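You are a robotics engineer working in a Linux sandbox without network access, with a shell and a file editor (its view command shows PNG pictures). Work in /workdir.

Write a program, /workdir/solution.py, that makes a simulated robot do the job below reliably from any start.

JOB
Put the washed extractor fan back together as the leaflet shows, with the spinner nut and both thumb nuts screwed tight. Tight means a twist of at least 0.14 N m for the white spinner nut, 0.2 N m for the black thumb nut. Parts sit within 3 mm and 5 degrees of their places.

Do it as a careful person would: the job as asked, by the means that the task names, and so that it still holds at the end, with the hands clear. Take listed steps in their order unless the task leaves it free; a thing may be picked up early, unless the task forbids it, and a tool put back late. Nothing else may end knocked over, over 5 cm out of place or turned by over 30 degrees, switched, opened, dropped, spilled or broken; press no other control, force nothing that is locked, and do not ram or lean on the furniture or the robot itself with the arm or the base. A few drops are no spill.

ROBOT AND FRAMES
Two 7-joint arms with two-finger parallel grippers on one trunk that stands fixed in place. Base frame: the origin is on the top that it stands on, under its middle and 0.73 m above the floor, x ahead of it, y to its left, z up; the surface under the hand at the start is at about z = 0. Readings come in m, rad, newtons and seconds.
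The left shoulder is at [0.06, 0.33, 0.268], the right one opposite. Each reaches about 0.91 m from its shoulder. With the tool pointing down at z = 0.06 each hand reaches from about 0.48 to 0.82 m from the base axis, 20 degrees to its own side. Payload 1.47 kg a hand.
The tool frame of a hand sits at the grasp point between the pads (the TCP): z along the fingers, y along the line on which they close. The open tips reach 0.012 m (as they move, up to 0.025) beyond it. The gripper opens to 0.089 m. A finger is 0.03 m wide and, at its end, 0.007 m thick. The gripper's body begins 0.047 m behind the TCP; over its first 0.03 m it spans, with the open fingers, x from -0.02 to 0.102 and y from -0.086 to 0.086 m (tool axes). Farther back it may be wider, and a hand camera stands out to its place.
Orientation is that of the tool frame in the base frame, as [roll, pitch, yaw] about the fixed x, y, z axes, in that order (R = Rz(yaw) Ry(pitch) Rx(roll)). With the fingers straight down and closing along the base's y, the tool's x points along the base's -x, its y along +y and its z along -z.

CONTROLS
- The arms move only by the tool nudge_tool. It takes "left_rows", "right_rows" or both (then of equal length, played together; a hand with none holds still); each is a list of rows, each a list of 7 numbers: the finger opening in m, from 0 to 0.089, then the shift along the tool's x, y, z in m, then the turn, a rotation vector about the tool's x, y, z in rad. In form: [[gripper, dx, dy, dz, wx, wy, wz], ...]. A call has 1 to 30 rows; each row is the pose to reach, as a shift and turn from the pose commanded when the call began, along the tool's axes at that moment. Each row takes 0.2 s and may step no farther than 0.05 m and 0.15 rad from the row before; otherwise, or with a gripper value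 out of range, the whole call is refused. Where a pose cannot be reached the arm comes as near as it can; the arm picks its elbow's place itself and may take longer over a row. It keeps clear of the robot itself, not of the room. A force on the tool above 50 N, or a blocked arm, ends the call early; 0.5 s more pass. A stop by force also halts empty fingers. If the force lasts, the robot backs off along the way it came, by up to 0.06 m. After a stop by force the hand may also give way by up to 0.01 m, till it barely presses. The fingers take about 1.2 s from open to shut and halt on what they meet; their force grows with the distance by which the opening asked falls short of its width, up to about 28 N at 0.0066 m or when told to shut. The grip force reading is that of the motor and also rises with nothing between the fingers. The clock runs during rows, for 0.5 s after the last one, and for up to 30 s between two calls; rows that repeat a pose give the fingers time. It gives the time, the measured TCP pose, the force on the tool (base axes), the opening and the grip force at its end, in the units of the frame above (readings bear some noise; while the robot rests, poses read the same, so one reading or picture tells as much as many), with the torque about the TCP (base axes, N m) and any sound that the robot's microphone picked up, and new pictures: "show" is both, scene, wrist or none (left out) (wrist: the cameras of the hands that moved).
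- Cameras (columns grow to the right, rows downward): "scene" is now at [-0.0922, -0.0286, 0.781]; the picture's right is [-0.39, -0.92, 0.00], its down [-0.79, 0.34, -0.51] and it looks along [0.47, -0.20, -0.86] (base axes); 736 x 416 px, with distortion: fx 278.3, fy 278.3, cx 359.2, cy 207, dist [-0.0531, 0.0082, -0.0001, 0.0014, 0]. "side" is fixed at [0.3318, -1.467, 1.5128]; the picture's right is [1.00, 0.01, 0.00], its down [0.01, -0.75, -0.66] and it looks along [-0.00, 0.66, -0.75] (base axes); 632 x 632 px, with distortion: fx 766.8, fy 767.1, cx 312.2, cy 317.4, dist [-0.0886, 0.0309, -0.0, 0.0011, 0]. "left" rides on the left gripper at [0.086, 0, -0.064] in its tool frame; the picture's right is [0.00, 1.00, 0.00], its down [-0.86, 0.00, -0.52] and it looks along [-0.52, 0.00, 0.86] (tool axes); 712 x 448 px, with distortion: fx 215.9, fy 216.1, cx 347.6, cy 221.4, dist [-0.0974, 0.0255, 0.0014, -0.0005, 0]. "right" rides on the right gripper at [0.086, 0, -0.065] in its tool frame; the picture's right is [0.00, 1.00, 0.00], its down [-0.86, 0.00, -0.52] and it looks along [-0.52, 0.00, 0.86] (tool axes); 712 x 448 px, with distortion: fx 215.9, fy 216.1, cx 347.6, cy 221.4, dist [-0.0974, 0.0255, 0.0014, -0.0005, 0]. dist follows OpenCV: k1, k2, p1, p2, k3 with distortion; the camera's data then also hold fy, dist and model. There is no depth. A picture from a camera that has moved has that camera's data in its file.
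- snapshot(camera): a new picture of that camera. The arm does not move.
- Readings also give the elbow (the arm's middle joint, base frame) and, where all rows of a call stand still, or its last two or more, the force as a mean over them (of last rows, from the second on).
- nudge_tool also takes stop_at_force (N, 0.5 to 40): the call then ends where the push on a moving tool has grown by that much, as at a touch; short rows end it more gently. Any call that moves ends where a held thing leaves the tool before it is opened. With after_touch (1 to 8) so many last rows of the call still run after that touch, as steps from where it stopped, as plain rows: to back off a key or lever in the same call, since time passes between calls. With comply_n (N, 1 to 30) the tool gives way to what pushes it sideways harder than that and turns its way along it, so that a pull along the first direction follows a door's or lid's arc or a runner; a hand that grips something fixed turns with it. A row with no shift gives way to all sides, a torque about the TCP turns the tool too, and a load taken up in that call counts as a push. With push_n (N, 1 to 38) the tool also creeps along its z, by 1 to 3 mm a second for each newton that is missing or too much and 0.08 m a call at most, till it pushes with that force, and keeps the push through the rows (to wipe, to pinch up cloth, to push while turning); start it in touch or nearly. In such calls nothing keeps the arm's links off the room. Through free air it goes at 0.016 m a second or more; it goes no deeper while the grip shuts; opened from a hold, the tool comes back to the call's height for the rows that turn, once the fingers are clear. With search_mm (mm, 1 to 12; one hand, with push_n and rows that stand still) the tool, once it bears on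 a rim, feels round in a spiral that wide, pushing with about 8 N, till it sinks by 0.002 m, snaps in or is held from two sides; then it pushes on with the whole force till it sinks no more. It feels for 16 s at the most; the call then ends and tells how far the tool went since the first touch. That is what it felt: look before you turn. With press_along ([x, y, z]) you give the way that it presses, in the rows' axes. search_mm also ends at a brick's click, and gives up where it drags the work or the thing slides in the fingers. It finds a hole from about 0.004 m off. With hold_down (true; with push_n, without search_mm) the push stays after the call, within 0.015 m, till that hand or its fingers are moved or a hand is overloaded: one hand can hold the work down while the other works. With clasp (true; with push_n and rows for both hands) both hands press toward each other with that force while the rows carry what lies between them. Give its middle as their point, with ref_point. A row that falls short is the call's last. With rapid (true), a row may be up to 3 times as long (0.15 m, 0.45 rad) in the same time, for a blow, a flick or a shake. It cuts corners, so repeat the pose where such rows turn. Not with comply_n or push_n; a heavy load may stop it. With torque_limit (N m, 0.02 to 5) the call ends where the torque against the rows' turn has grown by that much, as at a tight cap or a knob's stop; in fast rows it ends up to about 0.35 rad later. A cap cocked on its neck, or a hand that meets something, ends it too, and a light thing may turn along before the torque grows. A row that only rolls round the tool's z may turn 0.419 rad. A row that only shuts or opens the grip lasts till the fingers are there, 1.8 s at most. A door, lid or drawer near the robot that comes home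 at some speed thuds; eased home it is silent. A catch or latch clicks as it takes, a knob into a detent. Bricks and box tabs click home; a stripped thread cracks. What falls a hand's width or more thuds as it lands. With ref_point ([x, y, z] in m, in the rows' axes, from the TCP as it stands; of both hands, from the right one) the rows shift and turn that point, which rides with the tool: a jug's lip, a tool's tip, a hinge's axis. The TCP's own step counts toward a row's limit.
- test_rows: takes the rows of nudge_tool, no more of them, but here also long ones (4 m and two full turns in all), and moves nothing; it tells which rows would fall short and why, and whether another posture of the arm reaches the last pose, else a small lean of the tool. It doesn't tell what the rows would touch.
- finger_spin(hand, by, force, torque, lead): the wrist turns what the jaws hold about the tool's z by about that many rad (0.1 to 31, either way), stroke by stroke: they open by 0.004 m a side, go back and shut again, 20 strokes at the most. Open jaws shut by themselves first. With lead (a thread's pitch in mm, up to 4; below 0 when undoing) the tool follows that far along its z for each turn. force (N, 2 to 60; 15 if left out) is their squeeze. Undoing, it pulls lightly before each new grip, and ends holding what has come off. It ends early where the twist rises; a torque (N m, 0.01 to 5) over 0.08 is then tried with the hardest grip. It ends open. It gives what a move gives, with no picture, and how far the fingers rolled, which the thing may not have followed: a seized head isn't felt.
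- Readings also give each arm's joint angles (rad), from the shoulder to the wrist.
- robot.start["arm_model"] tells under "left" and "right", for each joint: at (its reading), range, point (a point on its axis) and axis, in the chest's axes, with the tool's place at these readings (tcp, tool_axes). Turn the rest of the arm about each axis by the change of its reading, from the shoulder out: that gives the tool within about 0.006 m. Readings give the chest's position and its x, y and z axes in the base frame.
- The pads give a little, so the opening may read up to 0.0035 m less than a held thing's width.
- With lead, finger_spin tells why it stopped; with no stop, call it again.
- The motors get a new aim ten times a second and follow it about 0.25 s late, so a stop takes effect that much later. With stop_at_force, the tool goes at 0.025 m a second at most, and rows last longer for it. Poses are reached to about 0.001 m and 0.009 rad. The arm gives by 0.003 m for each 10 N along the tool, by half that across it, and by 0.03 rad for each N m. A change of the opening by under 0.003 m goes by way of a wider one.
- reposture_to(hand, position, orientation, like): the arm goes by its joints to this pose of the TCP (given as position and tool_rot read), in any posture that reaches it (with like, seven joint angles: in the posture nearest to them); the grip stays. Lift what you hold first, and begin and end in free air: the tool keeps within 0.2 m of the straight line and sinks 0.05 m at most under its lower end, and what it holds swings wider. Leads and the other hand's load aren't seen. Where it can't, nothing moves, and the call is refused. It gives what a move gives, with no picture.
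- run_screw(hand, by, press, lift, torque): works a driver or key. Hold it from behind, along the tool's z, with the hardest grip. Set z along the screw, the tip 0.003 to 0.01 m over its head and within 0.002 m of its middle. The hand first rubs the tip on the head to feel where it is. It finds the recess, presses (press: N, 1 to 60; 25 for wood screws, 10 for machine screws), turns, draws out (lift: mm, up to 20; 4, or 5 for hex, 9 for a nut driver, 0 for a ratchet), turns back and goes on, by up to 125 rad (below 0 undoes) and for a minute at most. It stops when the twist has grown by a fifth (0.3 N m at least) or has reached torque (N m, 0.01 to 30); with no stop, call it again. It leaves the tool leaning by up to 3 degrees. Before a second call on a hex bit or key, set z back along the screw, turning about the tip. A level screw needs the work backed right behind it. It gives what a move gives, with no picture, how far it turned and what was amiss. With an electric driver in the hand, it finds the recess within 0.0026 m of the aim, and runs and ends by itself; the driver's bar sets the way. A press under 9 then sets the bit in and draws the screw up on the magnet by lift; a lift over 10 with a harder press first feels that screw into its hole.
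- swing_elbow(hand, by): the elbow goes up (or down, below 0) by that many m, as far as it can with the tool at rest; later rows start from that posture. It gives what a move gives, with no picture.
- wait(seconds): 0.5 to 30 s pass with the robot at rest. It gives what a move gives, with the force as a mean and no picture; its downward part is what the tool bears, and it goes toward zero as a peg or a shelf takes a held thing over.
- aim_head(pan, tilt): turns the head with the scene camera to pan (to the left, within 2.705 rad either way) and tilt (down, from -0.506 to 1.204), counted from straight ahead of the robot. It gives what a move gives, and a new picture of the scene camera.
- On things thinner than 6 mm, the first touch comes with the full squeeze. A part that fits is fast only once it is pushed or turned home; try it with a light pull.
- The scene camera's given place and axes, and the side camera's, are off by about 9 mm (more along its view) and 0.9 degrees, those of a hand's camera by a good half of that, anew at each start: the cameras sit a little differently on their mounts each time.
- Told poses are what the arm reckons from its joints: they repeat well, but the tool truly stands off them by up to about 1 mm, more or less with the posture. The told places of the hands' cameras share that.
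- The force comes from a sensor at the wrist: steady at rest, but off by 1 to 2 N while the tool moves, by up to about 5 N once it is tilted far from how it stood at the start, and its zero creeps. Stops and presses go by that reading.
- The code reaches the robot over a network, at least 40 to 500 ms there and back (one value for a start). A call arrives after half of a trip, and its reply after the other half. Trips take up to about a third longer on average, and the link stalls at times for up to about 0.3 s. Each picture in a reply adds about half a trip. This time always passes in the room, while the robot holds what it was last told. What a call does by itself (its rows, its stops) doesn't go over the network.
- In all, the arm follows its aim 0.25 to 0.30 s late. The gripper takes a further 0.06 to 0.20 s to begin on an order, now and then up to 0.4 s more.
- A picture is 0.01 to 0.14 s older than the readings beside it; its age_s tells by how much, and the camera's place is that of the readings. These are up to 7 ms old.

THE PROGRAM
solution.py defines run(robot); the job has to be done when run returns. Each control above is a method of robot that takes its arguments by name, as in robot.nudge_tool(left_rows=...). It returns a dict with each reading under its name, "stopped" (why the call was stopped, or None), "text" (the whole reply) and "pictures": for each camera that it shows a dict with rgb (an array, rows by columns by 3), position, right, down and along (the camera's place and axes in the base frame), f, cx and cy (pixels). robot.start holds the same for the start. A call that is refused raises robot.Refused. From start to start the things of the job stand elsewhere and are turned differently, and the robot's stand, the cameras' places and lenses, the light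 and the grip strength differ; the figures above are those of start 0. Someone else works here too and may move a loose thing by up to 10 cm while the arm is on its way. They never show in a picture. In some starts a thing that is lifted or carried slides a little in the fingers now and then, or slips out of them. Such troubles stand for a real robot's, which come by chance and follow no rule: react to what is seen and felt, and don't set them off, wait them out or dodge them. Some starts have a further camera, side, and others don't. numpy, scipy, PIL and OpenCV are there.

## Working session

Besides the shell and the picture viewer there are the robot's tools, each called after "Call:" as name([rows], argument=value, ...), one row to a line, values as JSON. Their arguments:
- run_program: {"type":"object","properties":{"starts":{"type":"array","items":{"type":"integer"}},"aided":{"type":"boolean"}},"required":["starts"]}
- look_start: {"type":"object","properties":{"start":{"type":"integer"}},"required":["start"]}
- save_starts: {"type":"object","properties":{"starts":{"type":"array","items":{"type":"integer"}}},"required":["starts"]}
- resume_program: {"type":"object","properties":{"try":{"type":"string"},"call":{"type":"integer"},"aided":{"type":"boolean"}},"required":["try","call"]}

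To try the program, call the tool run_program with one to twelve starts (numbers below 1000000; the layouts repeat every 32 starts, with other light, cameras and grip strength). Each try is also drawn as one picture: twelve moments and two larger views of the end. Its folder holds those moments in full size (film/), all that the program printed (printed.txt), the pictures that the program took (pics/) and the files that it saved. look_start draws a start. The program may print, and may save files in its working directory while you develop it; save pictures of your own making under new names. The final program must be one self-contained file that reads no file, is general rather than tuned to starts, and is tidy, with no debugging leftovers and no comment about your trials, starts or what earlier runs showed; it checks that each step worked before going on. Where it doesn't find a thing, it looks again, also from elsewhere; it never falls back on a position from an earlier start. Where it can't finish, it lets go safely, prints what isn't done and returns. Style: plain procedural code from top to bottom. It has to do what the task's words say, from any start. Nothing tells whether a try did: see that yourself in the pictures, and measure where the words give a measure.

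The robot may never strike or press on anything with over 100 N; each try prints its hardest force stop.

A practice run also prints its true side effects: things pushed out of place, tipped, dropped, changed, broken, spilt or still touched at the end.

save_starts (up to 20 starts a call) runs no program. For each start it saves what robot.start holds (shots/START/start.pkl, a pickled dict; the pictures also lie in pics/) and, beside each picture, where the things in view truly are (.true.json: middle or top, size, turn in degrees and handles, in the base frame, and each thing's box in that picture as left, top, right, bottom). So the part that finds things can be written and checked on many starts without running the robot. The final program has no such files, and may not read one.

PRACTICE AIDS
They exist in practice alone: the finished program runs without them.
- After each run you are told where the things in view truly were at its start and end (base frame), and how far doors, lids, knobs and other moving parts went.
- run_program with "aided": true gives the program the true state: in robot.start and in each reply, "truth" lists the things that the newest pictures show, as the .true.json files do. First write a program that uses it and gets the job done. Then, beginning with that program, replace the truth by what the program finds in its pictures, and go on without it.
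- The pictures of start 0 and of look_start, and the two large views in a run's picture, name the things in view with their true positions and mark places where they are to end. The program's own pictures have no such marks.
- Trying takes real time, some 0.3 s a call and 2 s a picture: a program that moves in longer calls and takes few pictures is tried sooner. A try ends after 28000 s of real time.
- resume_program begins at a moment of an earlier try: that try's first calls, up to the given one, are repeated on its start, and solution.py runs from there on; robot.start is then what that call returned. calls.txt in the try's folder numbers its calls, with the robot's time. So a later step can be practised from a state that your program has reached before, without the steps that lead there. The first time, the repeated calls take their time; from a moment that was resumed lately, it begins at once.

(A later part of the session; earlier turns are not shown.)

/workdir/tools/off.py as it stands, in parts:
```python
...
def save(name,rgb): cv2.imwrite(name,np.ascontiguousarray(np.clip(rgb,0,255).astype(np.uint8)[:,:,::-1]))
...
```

View /workdir/v/end044.png

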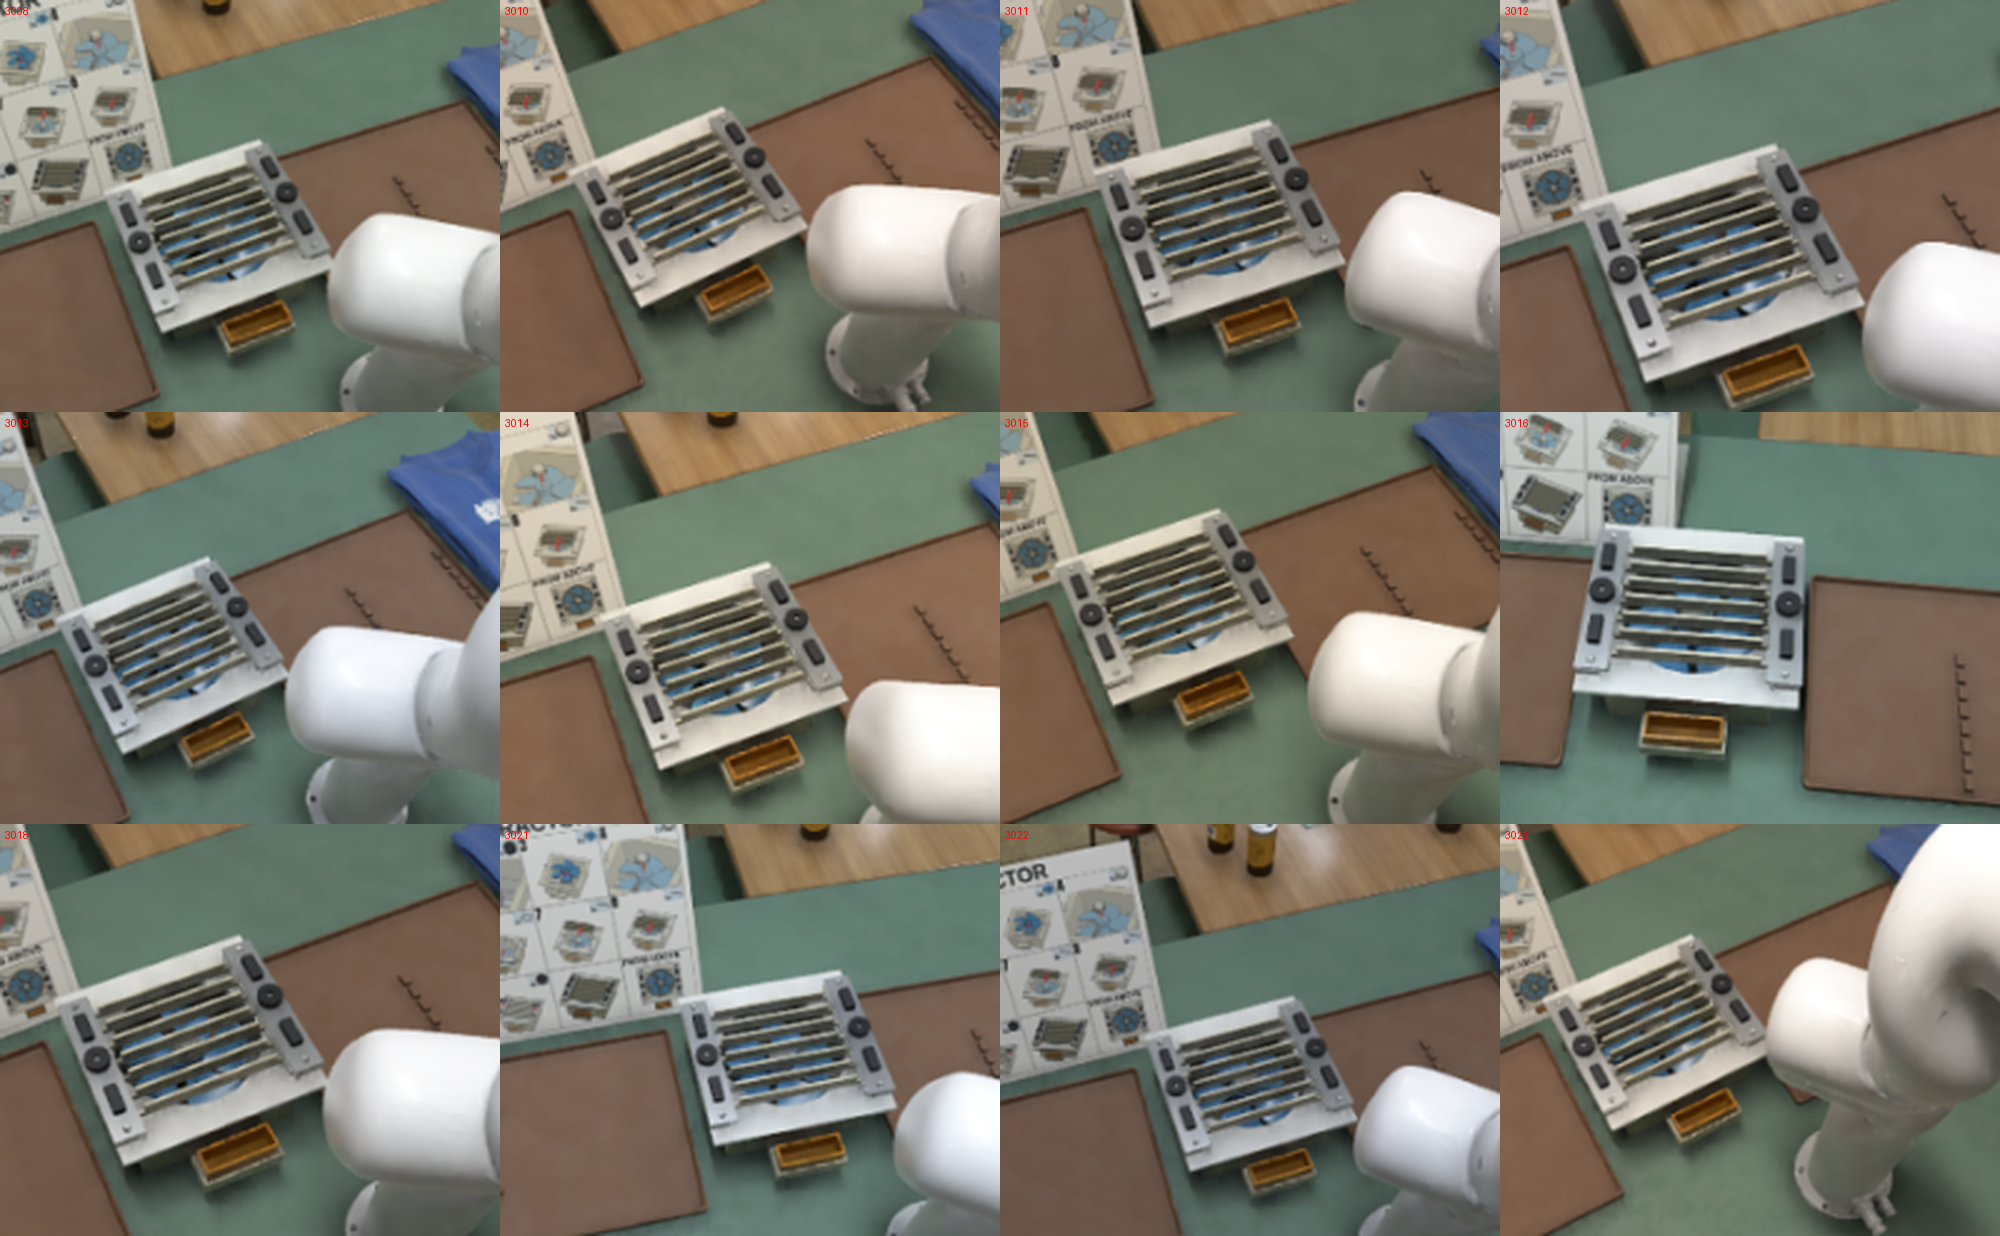

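Call:
run_program(starts=[3026,3029,3031,3033,3034,3035,3037,3039,3024,3032,3036,3020], aided=false)

```text
start 3026: the program ran to its end; ended at 1187 s after 672 calls; force stops 0; side effects: none; picture: runs/045_start3026/film.png
truly, at the start (base frame, m): extractor fan frame middle [0.307, -0.2, 0.057], turned -90.0 degrees; black shaft collar middle [0.367, -0.353, 0.01], turned -123.0 degrees; blue propeller middle [0.266, -0.415, 0.017], turned -90.0 degrees; orange oil trap middle [0.404, -0.542, 0.019], turned 80.0 degrees; white front panel middle [0.308, 0.054, 0.015], turned -90.0 degrees; cream louvre slat middle [0.202, -0.59, 0.014], turned -90.0 degrees; cream louvre slat middle [0.224, -0.59, 0.014], turned -90.0 degrees; cream louvre slat middle [0.246, -0.59, 0.014], turned -90.0 degrees; cream louvre slat middle [0.268, -0.59, 0.014], turned -90.0 degrees; cream louvre slat middle [0.29, -0.59, 0.014], turned -90.0 degrees; cream louvre slat middle [0.312, -0.59, 0.014], turned -90.0 degrees; cream louvre slat middle [0.334, -0.59, 0.014], turned -90.0 degrees; silver clamp bar middle [0.308, 0.259, 0.02], turned -90.0 degrees; silver clamp bar middle [0.308, 0.203, 0.02], turned -90.0 degrees; white spinner nut middle [0.403, -0.425, 0.014], turned -90.0 degrees; black thumb nut middle [0.069, -0.508, 0.008], turned -28.0 degrees
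truly, at the end (base frame, m): extractor fan frame middle [0.307, -0.199, 0.057], turned -90.0 degrees; black shaft collar middle [0.329, -0.199, 0.034], turned -32.0 degrees; blue propeller middle [0.329, -0.197, 0.053], turned -23.0 degrees; orange oil trap middle [0.195, -0.199, 0.059], turned -91.0 degrees; white front panel middle [0.33, -0.199, 0.095], turned -90.0 degrees; cream louvre slat middle [0.374, -0.2, 0.099], turned -90.0 degrees; cream louvre slat middle [0.352, -0.199, 0.099], turned -90.0 degrees; cream louvre slat middle [0.396, -0.2, 0.099], turned -90.0 degrees; cream louvre slat middle [0.33, -0.199, 0.099], turned -90.0 degrees; cream louvre slat middle [0.264, -0.199, 0.099], turned -90.0 degrees; cream louvre slat middle [0.285, -0.199, 0.099], turned -90.0 degrees; cream louvre slat middle [0.308, -0.199, 0.099], turned -90.0 degrees; silver clamp bar middle [0.33, -0.101, 0.105], turned -90.0 degrees; silver clamp bar middle [0.33, -0.297, 0.105], turned -90.0 degrees; white spinner nut middle [0.329, -0.199, 0.077], turned 48.0 degrees; black thumb nut middle [0.328, -0.297, 0.11], turned 37.0 degrees
The fan is put together and its three nuts are tight.

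start 3029: the program ran to its end; ended at 1391 s after 668 calls; force stops 0; side effects: none; picture: runs/045_start3029/film.png
truly, at the start (base frame, m): extractor fan frame middle [0.307, -0.2, 0.057], turned -90.0 degrees; black shaft collar middle [0.372, -0.35, 0.01], turned -26.0 degrees; blue propeller middle [0.264, -0.416, 0.017], turned -90.0 degrees; orange oil trap middle [0.403, -0.627, 0.019], turned -90.0 degrees; white front panel middle [0.308, 0.054, 0.015], turned -90.0 degrees; cream louvre slat middle [0.2, -0.591, 0.014], turned -90.0 degrees; cream louvre slat middle [0.222, -0.591, 0.014], turned -90.0 degrees; cream louvre slat middle [0.244, -0.591, 0.014], turned -90.0 degrees; cream louvre slat middle [0.266, -0.591, 0.014], turned -90.0 degrees; cream louvre slat middle [0.288, -0.591, 0.014], turned -90.0 degrees; cream louvre slat middle [0.31, -0.591, 0.014], turned -90.0 degrees; cream louvre slat middle [0.332, -0.591, 0.014], turned -90.0 degrees; silver clamp bar middle [0.308, 0.259, 0.02], turned -90.0 degrees; silver clamp bar middle [0.308, 0.203, 0.02], turned -90.0 degrees; white spinner nut middle [0.402, -0.427, 0.014], turned -90.0 degrees; black thumb nut middle [0.471, -0.571, 0.008], turned 71.0 degrees
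truly, at the end (base frame, m): extractor fan frame middle [0.308, -0.2, 0.057], turned -90.0 degrees; black shaft collar middle [0.33, -0.2, 0.034], turned 66.0 degrees; blue propeller middle [0.33, -0.197, 0.053], turned -14.0 degrees; orange oil trap middle [0.196, -0.199, 0.059], turned 89.0 degrees; white front panel middle [0.33, -0.199, 0.095], turned -90.0 degrees; cream louvre slat middle [0.286, -0.199, 0.099], turned -90.0 degrees; cream louvre slat middle [0.396, -0.199, 0.099], turned -90.0 degrees; cream louvre slat middle [0.308, -0.199, 0.099], turned -90.0 degrees; cream louvre slat middle [0.374, -0.199, 0.099], turned -90.0 degrees; cream louvre slat middle [0.33, -0.198, 0.099], turned -90.0 degrees; cream louvre slat middle [0.352, -0.199, 0.099], turned -90.0 degrees; cream louvre slat middle [0.264, -0.198, 0.099], turned -90.0 degrees; silver clamp bar middle [0.33, -0.296, 0.105], turned -90.0 degrees; silver clamp bar middle [0.33, -0.101, 0.105], turned -90.0 degrees; white spinner nut middle [0.329, -0.2, 0.077], turned -42.0 degrees; black thumb nut middle [0.329, -0.102, 0.11], turned -55.0 degrees
the slat does not go into its place; trying again
the clamp bar does not go into its place; trying again
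The fan is put together and its three nuts are tight.

start 3031: the program ran to its end; ended at 1364 s after 757 calls; force stops 0; side effects: none; picture: runs/045_start3031/film.png
truly, at the start (base frame, m): extractor fan frame middle [0.357, 0.05, 0.057], turned -90.0 degrees; black shaft collar middle [0.425, -0.097, 0.01], turned 77.0 degrees; blue propeller middle [0.316, -0.165, 0.017], turned -90.0 degrees; orange oil trap middle [0.455, -0.375, 0.019], turned -90.0 degrees; white front panel middle [0.358, 0.304, 0.015], turned -90.0 degrees; cream louvre slat middle [0.252, -0.34, 0.014], turned -90.0 degrees; cream louvre slat middle [0.274, -0.34, 0.014], turned -90.0 degrees; cream louvre slat middle [0.296, -0.34, 0.014], turned -90.0 degrees; cream louvre slat middle [0.318, -0.34, 0.014], turned -90.0 degrees; cream louvre slat middle [0.34, -0.34, 0.014], turned -90.0 degrees; cream louvre slat middle [0.362, -0.34, 0.014], turned -90.0 degrees; cream louvre slat middle [0.384, -0.34, 0.014], turned -90.0 degrees; silver clamp bar middle [0.358, 0.509, 0.02], turned -90.0 degrees; silver clamp bar middle [0.358, 0.453, 0.02], turned -90.0 degrees; white spinner nut middle [0.139, -0.134, 0.01], turned 137.0 degrees; black thumb nut middle [0.551, -0.251, 0.008], turned 11.0 degrees
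truly, at the end (base frame, m): extractor fan frame middle [0.357, 0.049, 0.057], turned -90.0 degrees; black shaft collar middle [0.379, 0.049, 0.034], turned 158.0 degrees; blue propeller middle [0.38, 0.051, 0.053], turned -31.0 degrees; orange oil trap middle [0.247, 0.05, 0.059], turned 90.0 degrees; white front panel middle [0.379, 0.049, 0.095], turned -90.0 degrees; cream louvre slat middle [0.424, 0.05, 0.099], turned -90.0 degrees; cream louvre slat middle [0.335, 0.05, 0.098], turned -90.0 degrees; cream louvre slat middle [0.314, 0.049, 0.098], turned -90.0 degrees; cream louvre slat middle [0.357, 0.049, 0.098], turned -90.0 degrees; cream louvre slat middle [0.445, 0.05, 0.099], turned -90.0 degrees; cream louvre slat middle [0.38, 0.049, 0.098], turned -90.0 degrees; cream louvre slat middle [0.401, 0.049, 0.098], turned -90.0 degrees; silver clamp bar middle [0.379, -0.049, 0.105], turned -90.0 degrees; silver clamp bar middle [0.379, 0.148, 0.105], turned -89.0 degrees; white spinner nut middle [0.379, 0.049, 0.077], turned 129.0 degrees; black thumb nut middle [0.379, 0.147, 0.11], turned 2.0 degrees
the collar does not go into its place; trying again
the collar does not go into its place; trying again
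the slat does not go into its place; trying again
the slat does not go into its place; trying again
the slat does not go into its place; trying again
The fan is put together and its three nuts are tight.

start 3033: the program ran to its end; ended at 1237 s after 682 calls; force stops 0; side effects: none; picture: runs/045_start3033/film.png
truly, at the start (base frame, m): extractor fan frame middle [0.357, -0.2, 0.057], turned -90.0 degrees; black shaft collar middle [0.453, -0.37, 0.01], turned -90.0 degrees; blue propeller middle [0.316, -0.415, 0.017], turned -90.0 degrees; orange oil trap middle [0.428, -0.509, 0.019], turned 71.0 degrees; white front panel middle [0.358, 0.054, 0.015], turned -90.0 degrees; cream louvre slat middle [0.252, -0.59, 0.014], turned -90.0 degrees; cream louvre slat middle [0.274, -0.59, 0.014], turned -90.0 degrees; cream louvre slat middle [0.296, -0.59, 0.014], turned -90.0 degrees; cream louvre slat middle [0.318, -0.59, 0.014], turned -90.0 degrees; cream louvre slat middle [0.34, -0.59, 0.014], turned -90.0 degrees; cream louvre slat middle [0.362, -0.59, 0.014], turned -90.0 degrees; cream louvre slat middle [0.384, -0.59, 0.014], turned -90.0 degrees; silver clamp bar middle [0.358, 0.259, 0.02], turned -90.0 degrees; silver clamp bar middle [0.358, 0.203, 0.02], turned -90.0 degrees; white spinner nut middle [0.453, -0.425, 0.014], turned -90.0 degrees; black thumb nut middle [0.567, -0.585, 0.008], turned -12.0 degrees
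truly, at the end (base frame, m): extractor fan frame middle [0.357, -0.2, 0.057], turned -90.0 degrees; black shaft collar middle [0.378, -0.199, 0.034], turned -90.0 degrees; blue propeller middle [0.382, -0.2, 0.053], turned -97.0 degrees; orange oil trap middle [0.246, -0.2, 0.059], turned -89.0 degrees; white front panel middle [0.379, -0.2, 0.095], turned -89.0 degrees; cream louvre slat middle [0.379, -0.2, 0.099], turned -89.0 degrees; cream louvre slat middle [0.4, -0.2, 0.099], turned -89.0 degrees; cream louvre slat middle [0.335, -0.201, 0.099], turned -89.0 degrees; cream louvre slat middle [0.444, -0.198, 0.099], turned -89.0 degrees; cream louvre slat middle [0.313, -0.201, 0.099], turned -89.0 degrees; cream louvre slat middle [0.422, -0.199, 0.099], turned -89.0 degrees; cream louvre slat middle [0.356, -0.2, 0.099], turned -89.0 degrees; silver clamp bar middle [0.378, -0.102, 0.105], turned -89.0 degrees; silver clamp bar middle [0.381, -0.298, 0.105], turned -89.0 degrees; white spinner nut middle [0.379, -0.199, 0.077], turned 39.0 degrees; black thumb nut middle [0.378, -0.101, 0.11], turned 158.0 degrees
the collar is no longer where it was; trying again
the slat does not go into its place; trying again
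the slat does not go into its place; trying again
The fan is put together and its three nuts are tight.

start 3034: the program ran to its end; ended at 1364 s after 673 calls; force stops 0; side effects: none; picture: runs/045_start3034/film.png
truly, at the start (base frame, m): extractor fan frame middle [0.307, -0.2, 0.057], turned -90.0 degrees; black shaft collar middle [0.109, -0.192, 0.006], turned 11.0 degrees; blue propeller middle [0.266, -0.415, 0.017], turned -90.0 degrees; orange oil trap middle [0.507, -0.635, 0.015], turned -131.0 degrees; white front panel middle [0.308, 0.054, 0.015], turned -90.0 degrees; cream louvre slat middle [0.202, -0.59, 0.014], turned -90.0 degrees; cream louvre slat middle [0.224, -0.59, 0.014], turned -90.0 degrees; cream louvre slat middle [0.246, -0.59, 0.014], turned -90.0 degrees; cream louvre slat middle [0.268, -0.59, 0.014], turned -90.0 degrees; cream louvre slat middle [0.29, -0.59, 0.014], turned -90.0 degrees; cream louvre slat middle [0.312, -0.59, 0.014], turned -90.0 degrees; cream louvre slat middle [0.334, -0.59, 0.014], turned -90.0 degrees; silver clamp bar middle [0.308, 0.259, 0.02], turned -90.0 degrees; silver clamp bar middle [0.308, 0.203, 0.02], turned -90.0 degrees; white spinner nut middle [0.006, -0.495, 0.01], turned -6.0 degrees; black thumb nut middle [0.37, -0.512, 0.012], turned 134.0 degrees
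truly, at the end (base frame, m): extractor fan frame middle [0.307, -0.2, 0.057], turned -90.0 degrees; black shaft collar middle [0.329, -0.2, 0.034], turned -52.0 degrees; blue propeller middle [0.33, -0.198, 0.053], turned -31.0 degrees; orange oil trap middle [0.196, -0.199, 0.059], turned 90.0 degrees; white front panel middle [0.328, -0.2, 0.095], turned -90.0 degrees; cream louvre slat middle [0.307, -0.199, 0.099], turned -90.0 degrees; cream louvre slat middle [0.395, -0.199, 0.099], turned -90.0 degrees; cream louvre slat middle [0.372, -0.199, 0.099], turned -90.0 degrees; cream louvre slat middle [0.329, -0.199, 0.099], turned -90.0 degrees; cream louvre slat middle [0.35, -0.199, 0.099], turned -90.0 degrees; cream louvre slat middle [0.284, -0.198, 0.099], turned -90.0 degrees; cream louvre slat middle [0.263, -0.199, 0.099], turned -90.0 degrees; silver clamp bar middle [0.328, -0.103, 0.105], turned -90.0 degrees; silver clamp bar middle [0.327, -0.299, 0.105], turned -90.0 degrees; white spinner nut middle [0.328, -0.2, 0.077], turned 141.0 degrees; black thumb nut middle [0.328, -0.102, 0.11], turned 168.0 degrees
The fan is put together and its three nuts are tight.

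start 3035: the program ran to its end; ended at 1253 s after 728 calls; force stops 0; side effects: none; picture: runs/045_start3035/film.png
truly, at the start (base frame, m): extractor fan frame middle [0.357, -0.2, 0.057], turned -90.0 degrees; black shaft collar middle [0.422, -0.49, 0.01], turned -135.0 degrees; blue propeller middle [0.316, -0.415, 0.017], turned -90.0 degrees; orange oil trap middle [0.451, -0.578, 0.019], turned -160.0 degrees; white front panel middle [0.358, 0.054, 0.015], turned -90.0 degrees; cream louvre slat middle [0.252, -0.59, 0.014], turned -90.0 degrees; cream louvre slat middle [0.274, -0.59, 0.014], turned -90.0 degrees; cream louvre slat middle [0.296, -0.59, 0.014], turned -90.0 degrees; cream louvre slat middle [0.318, -0.59, 0.014], turned -90.0 degrees; cream louvre slat middle [0.34, -0.59, 0.014], turned -90.0 degrees; cream louvre slat middle [0.362, -0.59, 0.014], turned -90.0 degrees; cream louvre slat middle [0.384, -0.59, 0.014], turned -90.0 degrees; silver clamp bar middle [0.358, 0.259, 0.02], turned -90.0 degrees; silver clamp bar middle [0.358, 0.203, 0.02], turned -90.0 degrees; white spinner nut middle [0.453, -0.425, 0.014], turned -90.0 degrees; black thumb nut middle [0.103, -0.534, 0.008], turned -36.0 degrees
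truly, at the end (base frame, m): extractor fan frame middle [0.357, -0.2, 0.057], turned -90.0 degrees; black shaft collar middle [0.378, -0.199, 0.034], turned 22.0 degrees; blue propeller middle [0.381, -0.2, 0.053], turned -97.0 degrees; orange oil trap middle [0.246, -0.199, 0.059], turned 90.0 degrees; white front panel middle [0.378, -0.2, 0.095], turned -89.0 degrees; cream louvre slat middle [0.334, -0.201, 0.099], turned -89.0 degrees; cream louvre slat middle [0.312, -0.201, 0.099], turned -89.0 degrees; cream louvre slat middle [0.443, -0.199, 0.099], turned -89.0 degrees; cream louvre slat middle [0.377, -0.2, 0.099], turned -89.0 degrees; cream louvre slat middle [0.422, -0.199, 0.099], turned -89.0 degrees; cream louvre slat middle [0.399, -0.2, 0.099], turned -89.0 degrees; cream louvre slat middle [0.356, -0.2, 0.099], turned -89.0 degrees; silver clamp bar middle [0.379, -0.297, 0.105], turned -89.0 degrees; silver clamp bar middle [0.377, -0.101, 0.105], turned -89.0 degrees; white spinner nut middle [0.378, -0.2, 0.077], turned -43.0 degrees; black thumb nut middle [0.379, -0.298, 0.11], turned -140.0 degrees
the slat does not go into its place; trying again
the slat does not go into its place; trying again
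the right hand was stopped on its way (stopped in row 17 (right hand): the held thing left the tool; the commanded pose is now the measured one); trying again
The fan is put together and its three nuts are tight.

start 3037: the program ran to its end; ended at 1380 s after 685 calls; force stops 0; side effects: none; picture: runs/045_start3037/film.png
truly, at the start (base frame, m): extractor fan frame middle [0.307, -0.2, 0.057], turned -90.0 degrees; black shaft collar middle [0.365, -0.371, 0.01], turned -76.0 degrees; blue propeller middle [0.266, -0.415, 0.017], turned -90.0 degrees; orange oil trap middle [0.509, -0.651, 0.015], turned -78.0 degrees; white front panel middle [0.308, 0.054, 0.015], turned -90.0 degrees; cream louvre slat middle [0.202, -0.59, 0.014], turned -90.0 degrees; cream louvre slat middle [0.224, -0.59, 0.014], turned -90.0 degrees; cream louvre slat middle [0.246, -0.59, 0.014], turned -90.0 degrees; cream louvre slat middle [0.268, -0.59, 0.014], turned -90.0 degrees; cream louvre slat middle [0.29, -0.59, 0.014], turned -90.0 degrees; cream louvre slat middle [0.312, -0.59, 0.014], turned -90.0 degrees; cream louvre slat middle [0.334, -0.59, 0.014], turned -90.0 degrees; silver clamp bar middle [0.308, 0.259, 0.02], turned -90.0 degrees; silver clamp bar middle [0.308, 0.203, 0.02], turned -90.0 degrees; white spinner nut middle [0.13, -0.465, 0.01], turned 32.0 degrees; black thumb nut middle [0.403, -0.59, 0.012], turned -42.0 degrees
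truly, at the end (base frame, m): extractor fan frame middle [0.308, -0.2, 0.057], turned -90.0 degrees; black shaft collar middle [0.33, -0.199, 0.034], turned 14.0 degrees; blue propeller middle [0.33, -0.197, 0.053], turned 0.0 degrees; orange oil trap middle [0.197, -0.2, 0.059], turned 89.0 degrees; white front panel middle [0.329, -0.199, 0.095], turned -90.0 degrees; cream louvre slat middle [0.396, -0.199, 0.099], turned -90.0 degrees; cream louvre slat middle [0.352, -0.198, 0.099], turned -90.0 degrees; cream louvre slat middle [0.308, -0.199, 0.099], turned -90.0 degrees; cream louvre slat middle [0.373, -0.199, 0.099], turned -90.0 degrees; cream louvre slat middle [0.264, -0.199, 0.099], turned -90.0 degrees; cream louvre slat middle [0.33, -0.199, 0.099], turned -90.0 degrees; cream louvre slat middle [0.286, -0.198, 0.099], turned -90.0 degrees; silver clamp bar middle [0.329, -0.102, 0.105], turned -90.0 degrees; silver clamp bar middle [0.329, -0.297, 0.105], turned -90.0 degrees; white spinner nut middle [0.329, -0.2, 0.077], turned 13.0 degrees; black thumb nut middle [0.329, -0.298, 0.11], turned 122.0 degrees
the spinner nut is no longer where it was; trying again
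the slat does not go into its place; trying again
The fan is put together and its three nuts are tight.

start 3039: the program ran to its end; ended at 1280 s after 699 calls; force stops 0; side effects: none; picture: runs/045_start3039/film.png
truly, at the start (base frame, m): extractor fan frame middle [0.307, 0.0, 0.057], turned -90.0 degrees; black shaft collar middle [0.118, -0.001, 0.006], turned -29.0 degrees; blue propeller middle [0.253, -0.205, 0.017], turned -169.0 degrees; orange oil trap middle [0.377, -0.419, 0.019], turned 92.0 degrees; white front panel middle [0.308, 0.254, 0.015], turned -90.0 degrees; cream louvre slat middle [0.202, -0.39, 0.014], turned -90.0 degrees; cream louvre slat middle [0.224, -0.39, 0.014], turned -90.0 degrees; cream louvre slat middle [0.246, -0.39, 0.014], turned -90.0 degrees; cream louvre slat middle [0.268, -0.39, 0.014], turned -90.0 degrees; cream louvre slat middle [0.29, -0.39, 0.014], turned -90.0 degrees; cream louvre slat middle [0.312, -0.39, 0.014], turned -90.0 degrees; cream louvre slat middle [0.334, -0.39, 0.014], turned -90.0 degrees; silver clamp bar middle [0.308, 0.459, 0.02], turned -90.0 degrees; silver clamp bar middle [0.308, 0.403, 0.02], turned -90.0 degrees; white spinner nut middle [0.508, -0.315, 0.01], turned 113.0 degrees; black thumb nut middle [0.479, -0.418, 0.008], turned 30.0 degrees
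truly, at the end (base frame, m): extractor fan frame middle [0.308, 0.0, 0.057], turned -90.0 degrees; blue propeller middle [0.33, -0.002, 0.053], turned -148.0 degrees; orange oil trap middle [0.197, 0.0, 0.059], turned -89.0 degrees; white front panel middle [0.329, 0.001, 0.095], turned -89.0 degrees; cream louvre slat middle [0.307, 0.0, 0.099], turned -89.0 degrees; cream louvre slat middle [0.374, 0.002, 0.099], turned -89.0 degrees; cream louvre slat middle [0.33, 0.001, 0.099], turned -89.0 degrees; cream louvre slat middle [0.285, 0.001, 0.099], turned -89.0 degrees; cream louvre slat middle [0.396, 0.002, 0.099], turned -89.0 degrees; cream louvre slat middle [0.352, 0.001, 0.099], turned -89.0 degrees; cream louvre slat middle [0.264, 0.001, 0.099], turned -89.0 degrees; silver clamp bar middle [0.33, -0.097, 0.105], turned -89.0 degrees; silver clamp bar middle [0.328, 0.099, 0.105], turned -90.0 degrees; white spinner nut middle [0.329, 0.0, 0.077], turned -137.0 degrees; black thumb nut middle [0.329, 0.098, 0.11], turned 25.0 degrees; black thumb nut middle [0.329, -0.098, 0.11], turned 111.0 degrees
The fan is put together and its three nuts are tight.

start 3024: the program ran to its end; ended at 415 s after 259 calls; force stops 0; side effects: none; picture: runs/045_start3024/film.png
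truly, at the start (base frame, m): extractor fan frame middle [0.357, -0.2, 0.057], turned -90.0 degrees; black shaft collar middle [0.557, -0.496, 0.006], turned 168.0 degrees; blue propeller middle [0.315, -0.416, 0.017], turned -90.0 degrees; orange oil trap middle [0.465, -0.636, 0.019], turned -67.0 degrees; white front panel middle [0.358, 0.054, 0.015], turned -90.0 degrees; cream louvre slat middle [0.252, -0.591, 0.014], turned -90.0 degrees; cream louvre slat middle [0.274, -0.591, 0.014], turned -90.0 degrees; cream louvre slat middle [0.296, -0.591, 0.014], turned -90.0 degrees; cream louvre slat middle [0.318, -0.591, 0.014], turned -90.0 degrees; cream louvre slat middle [0.34, -0.591, 0.014], turned -90.0 degrees; cream louvre slat middle [0.362, -0.591, 0.014], turned -90.0 degrees; cream louvre slat middle [0.384, -0.591, 0.014], turned -90.0 degrees; silver clamp bar middle [0.358, 0.259, 0.02], turned -90.0 degrees; silver clamp bar middle [0.358, 0.203, 0.02], turned -90.0 degrees; white spinner nut middle [0.431, -0.36, 0.014], turned 7.0 degrees; black thumb nut middle [0.55, -0.585, 0.008], turned 161.0 degrees
truly, at the end (base frame, m): extractor fan frame middle [0.358, -0.2, 0.057], turned -90.0 degrees; black shaft collar middle [0.379, -0.2, 0.034], turned -99.0 degrees; blue propeller middle [0.377, -0.199, 0.053], turned 68.0 degrees; orange oil trap middle [0.246, -0.2, 0.059], turned 91.0 degrees; white front panel middle [0.358, 0.054, 0.015], turned -90.0 degrees; cream louvre slat middle [0.252, -0.591, 0.014], turned -90.0 degrees; cream louvre slat middle [0.274, -0.591, 0.014], turned -90.0 degrees; cream louvre slat middle [0.296, -0.591, 0.014], turned -90.0 degrees; cream louvre slat middle [0.318, -0.591, 0.014], turned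 -90.0 degrees; cream louvre slat middle [0.34, -0.591, 0.014], turned -90.0 degrees; cream louvre slat middle [0.362, -0.591, 0.014], turned -90.0 degrees; cream louvre slat middle [0.384, -0.591, 0.014], turned -90.0 degrees; silver clamp bar middle [0.358, 0.259, 0.02], turned -90.0 degrees; silver clamp bar middle [0.358, 0.203, 0.02], turned -90.0 degrees; white spinner nut middle [0.379, -0.2, 0.077], turned -174.0 degrees; black thumb nut middle [0.55, -0.585, 0.008], turned 161.0 degrees
Stopped: the left hand's camera does not find the frame. Not fitted: panel, slat, slat, slat, slat, slat, slat, slat, clamp bar, clamp bar, thumb nut, thumb nut.

start 3032: the program ran to its end; ended at 1245 s after 674 calls; force stops 0; side effects: none; picture: runs/045_start3032/film.png
truly, at the start (base frame, m): extractor fan frame middle [0.307, -0.2, 0.057], turned -90.0 degrees; black shaft collar middle [0.375, -0.358, 0.01], turned 144.0 degrees; blue propeller middle [0.266, -0.415, 0.017], turned -90.0 degrees; orange oil trap middle [0.404, -0.606, 0.019], turned 81.0 degrees; white front panel middle [0.308, 0.054, 0.015], turned -90.0 degrees; cream louvre slat middle [0.202, -0.59, 0.014], turned -90.0 degrees; cream louvre slat middle [0.224, -0.59, 0.014], turned -90.0 degrees; cream louvre slat middle [0.246, -0.59, 0.014], turned -90.0 degrees; cream louvre slat middle [0.268, -0.59, 0.014], turned -90.0 degrees; cream louvre slat middle [0.29, -0.59, 0.014], turned -90.0 degrees; cream louvre slat middle [0.312, -0.59, 0.014], turned -90.0 degrees; cream louvre slat middle [0.334, -0.59, 0.014], turned -90.0 degrees; silver clamp bar middle [0.308, 0.259, 0.02], turned -90.0 degrees; silver clamp bar middle [0.308, 0.203, 0.02], turned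 -90.0 degrees; white spinner nut middle [0.403, -0.425, 0.014], turned -90.0 degrees; black thumb nut middle [0.51, -0.499, 0.008], turned 153.0 degrees
truly, at the end (base frame, m): extractor fan frame middle [0.307, -0.199, 0.057], turned -90.0 degrees; black shaft collar middle [0.33, -0.199, 0.034], turned -122.0 degrees; blue propeller middle [0.33, -0.197, 0.053], turned -1.0 degrees; orange oil trap middle [0.196, -0.199, 0.059], turned -90.0 degrees; white front panel middle [0.329, -0.199, 0.095], turned -89.0 degrees; cream louvre slat middle [0.306, -0.199, 0.099], turned -89.0 degrees; cream louvre slat middle [0.284, -0.199, 0.099], turned -89.0 degrees; cream louvre slat middle [0.263, -0.2, 0.099], turned -89.0 degrees; cream louvre slat middle [0.329, -0.2, 0.099], turned -89.0 degrees; cream louvre slat middle [0.394, -0.199, 0.099], turned -89.0 degrees; cream louvre slat middle [0.351, -0.199, 0.099], turned -89.0 degrees; cream louvre slat middle [0.373, -0.199, 0.099], turned -89.0 degrees; silver clamp bar middle [0.328, -0.101, 0.105], turned -89.0 degrees; silver clamp bar middle [0.33, -0.297, 0.105], turned -89.0 degrees; white spinner nut middle [0.329, -0.199, 0.077], turned 2.0 degrees; black thumb nut middle [0.329, -0.297, 0.11], turned -54.0 degrees
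the fingers did not close on the spinner nut; trying again
The fan is put together and its three nuts are tight.

start 3036: the program ran to its end; ended at 1260 s after 704 calls; force stops 0; side effects: none; picture: runs/045_start3036/film.png
truly, at the start (base frame, m): extractor fan frame middle [0.357, -0.2, 0.057], turned -90.0 degrees; black shaft collar middle [0.415, -0.641, 0.01], turned -35.0 degrees; blue propeller middle [0.316, -0.415, 0.017], turned -90.0 degrees; orange oil trap middle [0.462, -0.554, 0.019], turned -76.0 degrees; white front panel middle [0.358, 0.054, 0.015], turned -90.0 degrees; cream louvre slat middle [0.252, -0.59, 0.014], turned -90.0 degrees; cream louvre slat middle [0.274, -0.59, 0.014], turned -90.0 degrees; cream louvre slat middle [0.296, -0.59, 0.014], turned -90.0 degrees; cream louvre slat middle [0.318, -0.59, 0.014], turned -90.0 degrees; cream louvre slat middle [0.34, -0.59, 0.014], turned -90.0 degrees; cream louvre slat middle [0.362, -0.59, 0.014], turned -90.0 degrees; cream louvre slat middle [0.384, -0.59, 0.014], turned -90.0 degrees; silver clamp bar middle [0.358, 0.259, 0.02], turned -90.0 degrees; silver clamp bar middle [0.358, 0.203, 0.02], turned -90.0 degrees; white spinner nut middle [0.453, -0.425, 0.014], turned -90.0 degrees; black thumb nut middle [0.567, -0.565, 0.008], turned -24.0 degrees
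truly, at the end (base frame, m): extractor fan frame middle [0.358, -0.2, 0.057], turned -90.0 degrees; black shaft collar middle [0.38, -0.2, 0.034], turned 112.0 degrees; blue propeller middle [0.379, -0.198, 0.053], turned 1.0 degrees; orange oil trap middle [0.246, -0.199, 0.059], turned 90.0 degrees; white front panel middle [0.379, -0.2, 0.095], turned -90.0 degrees; cream louvre slat middle [0.335, -0.2, 0.099], turned -90.0 degrees; cream louvre slat middle [0.424, -0.2, 0.099], turned -90.0 degrees; cream louvre slat middle [0.445, -0.199, 0.099], turned -90.0 degrees; cream louvre slat middle [0.379, -0.2, 0.099], turned -90.0 degrees; cream louvre slat middle [0.402, -0.2, 0.099], turned -90.0 degrees; cream louvre slat middle [0.358, -0.2, 0.099], turned -90.0 degrees; cream louvre slat middle [0.313, -0.2, 0.099], turned -90.0 degrees; silver clamp bar middle [0.378, -0.102, 0.105], turned -90.0 degrees; silver clamp bar middle [0.38, -0.297, 0.105], turned -90.0 degrees; white spinner nut middle [0.379, -0.2, 0.077], turned -29.0 degrees; black thumb nut middle [0.379, -0.298, 0.11], turned 128.0 degrees
the slat does not go into its place; trying again
The fan is put together and its three nuts are tight.

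start 3020: the program ran to its end; ended at 1289 s after 741 calls; force stops 0; side effects: none; picture: runs/045_start3020/film.png
truly, at the start (base frame, m): extractor fan frame middle [0.307, -0.2, 0.057], turned -90.0 degrees; black shaft collar middle [0.114, -0.248, 0.006], turned -130.0 degrees; blue propeller middle [0.266, -0.415, 0.017], turned -90.0 degrees; orange oil trap middle [0.065, -0.527, 0.015], turned 75.0 degrees; white front panel middle [0.308, 0.054, 0.015], turned -90.0 degrees; cream louvre slat middle [0.202, -0.59, 0.014], turned -90.0 degrees; cream louvre slat middle [0.224, -0.59, 0.014], turned -90.0 degrees; cream louvre slat middle [0.246, -0.59, 0.014], turned -90.0 degrees; cream louvre slat middle [0.268, -0.59, 0.014], turned -90.0 degrees; cream louvre slat middle [0.29, -0.59, 0.014], turned -90.0 degrees; cream louvre slat middle [0.312, -0.59, 0.014], turned -90.0 degrees; cream louvre slat middle [0.334, -0.59, 0.014], turned -90.0 degrees; silver clamp bar middle [0.308, 0.259, 0.02], turned -90.0 degrees; silver clamp bar middle [0.308, 0.203, 0.02], turned -90.0 degrees; white spinner nut middle [0.407, -0.614, 0.014], turned -59.0 degrees; black thumb nut middle [0.367, -0.492, 0.012], turned 16.0 degrees
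truly, at the end (base frame, m): extractor fan frame middle [0.308, -0.2, 0.057], turned -90.0 degrees; black shaft collar middle [0.329, -0.2, 0.034], turned 144.0 degrees; blue propeller middle [0.327, -0.2, 0.053], turned 76.0 degrees; orange oil trap middle [0.196, -0.201, 0.059], turned -90.0 degrees; white front panel middle [0.33, -0.2, 0.095], turned -90.0 degrees; cream louvre slat middle [0.353, -0.201, 0.099], turned -90.0 degrees; cream louvre slat middle [0.396, -0.2, 0.099], turned -90.0 degrees; cream louvre slat middle [0.286, -0.2, 0.099], turned -90.0 degrees; cream louvre slat middle [0.374, -0.2, 0.099], turned -90.0 degrees; cream louvre slat middle [0.33, -0.2, 0.099], turned -90.0 degrees; cream louvre slat middle [0.309, -0.2, 0.099], turned -90.0 degrees; cream louvre slat middle [0.265, -0.201, 0.099], turned -90.0 degrees; silver clamp bar middle [0.33, -0.103, 0.105], turned -90.0 degrees; silver clamp bar middle [0.329, -0.299, 0.105], turned -90.0 degrees; white spinner nut middle [0.329, -0.2, 0.077], turned 173.0 degrees; black thumb nut middle [0.329, -0.102, 0.11], turned 159.0 degrees
the oil trap slipped out of the fingers; trying again
the slat does not go into its place; trying again
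The fan is put together and its three nuts are tight.
```

```bash
cd /workdir && ls runs/045_start3024/pics | grep png | tr '\n' ' '; cat runs/045_start3024/pics/$(ls runs/045_start3024/pics | grep left.json | head -1); python3 - <<'E'
import glob
from PIL import Image, ImageDraw
fs=sorted(glob.glob('runs/045_start3024/pics/*left.png'))
print(len(fs))
W,H=400,252
n=len(fs)
sheet=Image.new('RGB',(W*5,H*((n+4)//5)))
for i,f in enumerate(fs):
    c=Image.open(f).convert('RGB').resize((W,H),Image.LANCZOS)
    ImageDraw.Draw(c).text((5,5),f.split('/')[-1],fill=(255,0,0))
    sheet.paste(c,(W*(i%5),H*(i//5)))
sheet.save('v/f3024.png')
E
cat tools/off.py
```

```text
000_left.png 000_right.png 000_scene.png 000_side.png 007_right.png 009_right.png 011_right.png 014_right.png 016_right.png 018_right.png 021_right.png 023_right.png 026_right.png 028_right.png 030_right.png 033_right.png 035_right.png 039_right.png 044_right.png 053_right.png 059_right.png 062_right.png 066_right.png 077_right.png 083_right.png 086_right.png 090_right.png 100_right.png 203_right.png 206_right.png 214_right.png 222_right.png 231_right.png 236_left.png 238_left.png 240_left.png 242_left.png 244_left.png 246_left.png 249_left.png 251_left.png 253_left.png 255_left.png 257_left.png 259_left.png 261_left.png 263_left.png 265_left.png 268_left.png 270_left.png 272_left.png 274_left.png 276_left.png 278_left.png 280_left.png 282_left.png 284_left.png 287_left.png 289_left.png 291_left.png 293_left.png 295_left.png 297_left.png {"position": [0.2338, -0.0299, 0.4375], "right": [0.0004, 1.0, 0.0007], "down": [0.8557, -0.0007, 0.5175], "along": [0.5175, 0.0004, -0.8557], "f": 215.9, "cx": 347.6, "cy": 221.4, "fy": 216.1, "dist": [-0.0974, 0.0255, 0.0014, -0.0005, 0], "model": "radial", "age_s": 0.037}31
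import glob,json,pickle,numpy as np,cv2,sys,os
np.set_printoptions(suppress=True,linewidth=200)
exec(''.join(open(f).read() for f in sorted(glob.glob('/workdir/src/[0-9]*.py'))))
def dbg(*a): print(*a)
def mm6(T): return np.round(as_step(T)*[1000,1000,1000,57.3,57.3,57.3],1)
def mm(T): return np.round(np.r_[T[:3,3]*1000,np.degrees(yaw_of(T))],1)
def load_run(d):
    d=sorted(glob.glob(f'/workdir/runs/{d}*'))[0]
    V=pickle.load(open(d+'/views.pkl','rb'))
    fs=[f for f in sorted(glob.glob(d+'/pics/*.json'),key=lambda f:int(os.path.basename(f).split('_')[0])) if ('left' in f or 'right' in f) and 'true' not in f]
    J=[(f,json.load(open(f))) for f in fs]
    k=0
    for v in V:
        while not(v['hand'] in os.path.basename(J[k][0]) and np.allclose(J[k][1]['position'],v['told'][:3,3],atol=2e-5)): k+=1
        v['file']=J[k][0].replace('.json','.png'); k+=1
        v['rgb']=cv2.imread(v['file'])[:,:,::-1].copy()
        v['image']=cv2.GaussianBlur(v['rgb'].astype(np.float32),(0,0),0.6)
        MOUNT[v['hand']]=v['mount']
    return V
def true_things(start):
    th={}
    for f in glob.glob(f'/workdir/shots/{start%32}/pics/*.true.json'):
        for t in json.load(open(f))['things']: th[(t['name'],tuple(t['centre']))]=t
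    return list(th.values())
def save(name,rgb): cv2.imwrite(name,np.ascontiguousarray(np.clip(rgb,0,255).astype(np.uint8)[:,:,::-1]))
def tile(ims,cols):
    H=max(i.shape[0] for i in ims);W=max(i.shape[1] for i in ims)
    ims=[cv2.copyMakeBorder(np.clip(i,0,255).astype(np.uint8),0,H-i.shape[0],0,W-i.shape[1],0) for i in ims]
    while len(ims)%cols: ims.append(ims[0]*0)
    return np.vstack([np.hstack(ims[i:i+cols]) for i in range(0,len(ims),cols)])
def draw(v,outline=None,pose=None,sc=1.0,text=None,im=None):
    if im is None: im=cv2.resize(v['rgb'],None,fx=sc,fy=sc,interpolation=cv2.INTER_CUBIC if sc>=1 else cv2.INTER_AREA)
    if outline is not None:
        P=apply(pose,outline[:,:3]); uv=(project(v,P)+.5)*sc-.5; ok=in_sight(v,P)
        for (a,b),o in zip(uv,ok):
            if abs(a)<5000 and abs(b)<5000: cv2.circle(im,(int(round(a)),int(round(b))),0 if sc<2 else 1,(255,0,0) if o else (0,0,255),-1)
    if text is not None: cv2.putText(im,str(text),(3,14),0,0.5,(255,255,0),1)
    return im
FORCE=[]
def tr(*a): return ""
def tri(obs):
    "obs: [(view,(u,v))]"
    r=least_squares(lambda p: np.concatenate([project(v,p)-np.array(uv) for v,uv in obs]),np.r_[camera_of(obs[0][0])[:2,3],0.0])
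    return np.round(r.x*1000,1),np.round(abs(r.fun).max(),1)
def onz(v,uv,z):
    r=least_squares(lambda p: project(v,np.r_[p,z])-np.array(uv),camera_of(v)[:2,3]); return np.round(r.x*1000,1)
def kind_of(part): return ("kind%d" % [id(k) for k in DROPPED[part.name]].index(id(part))) if part.fallen or part.upset else ""
```

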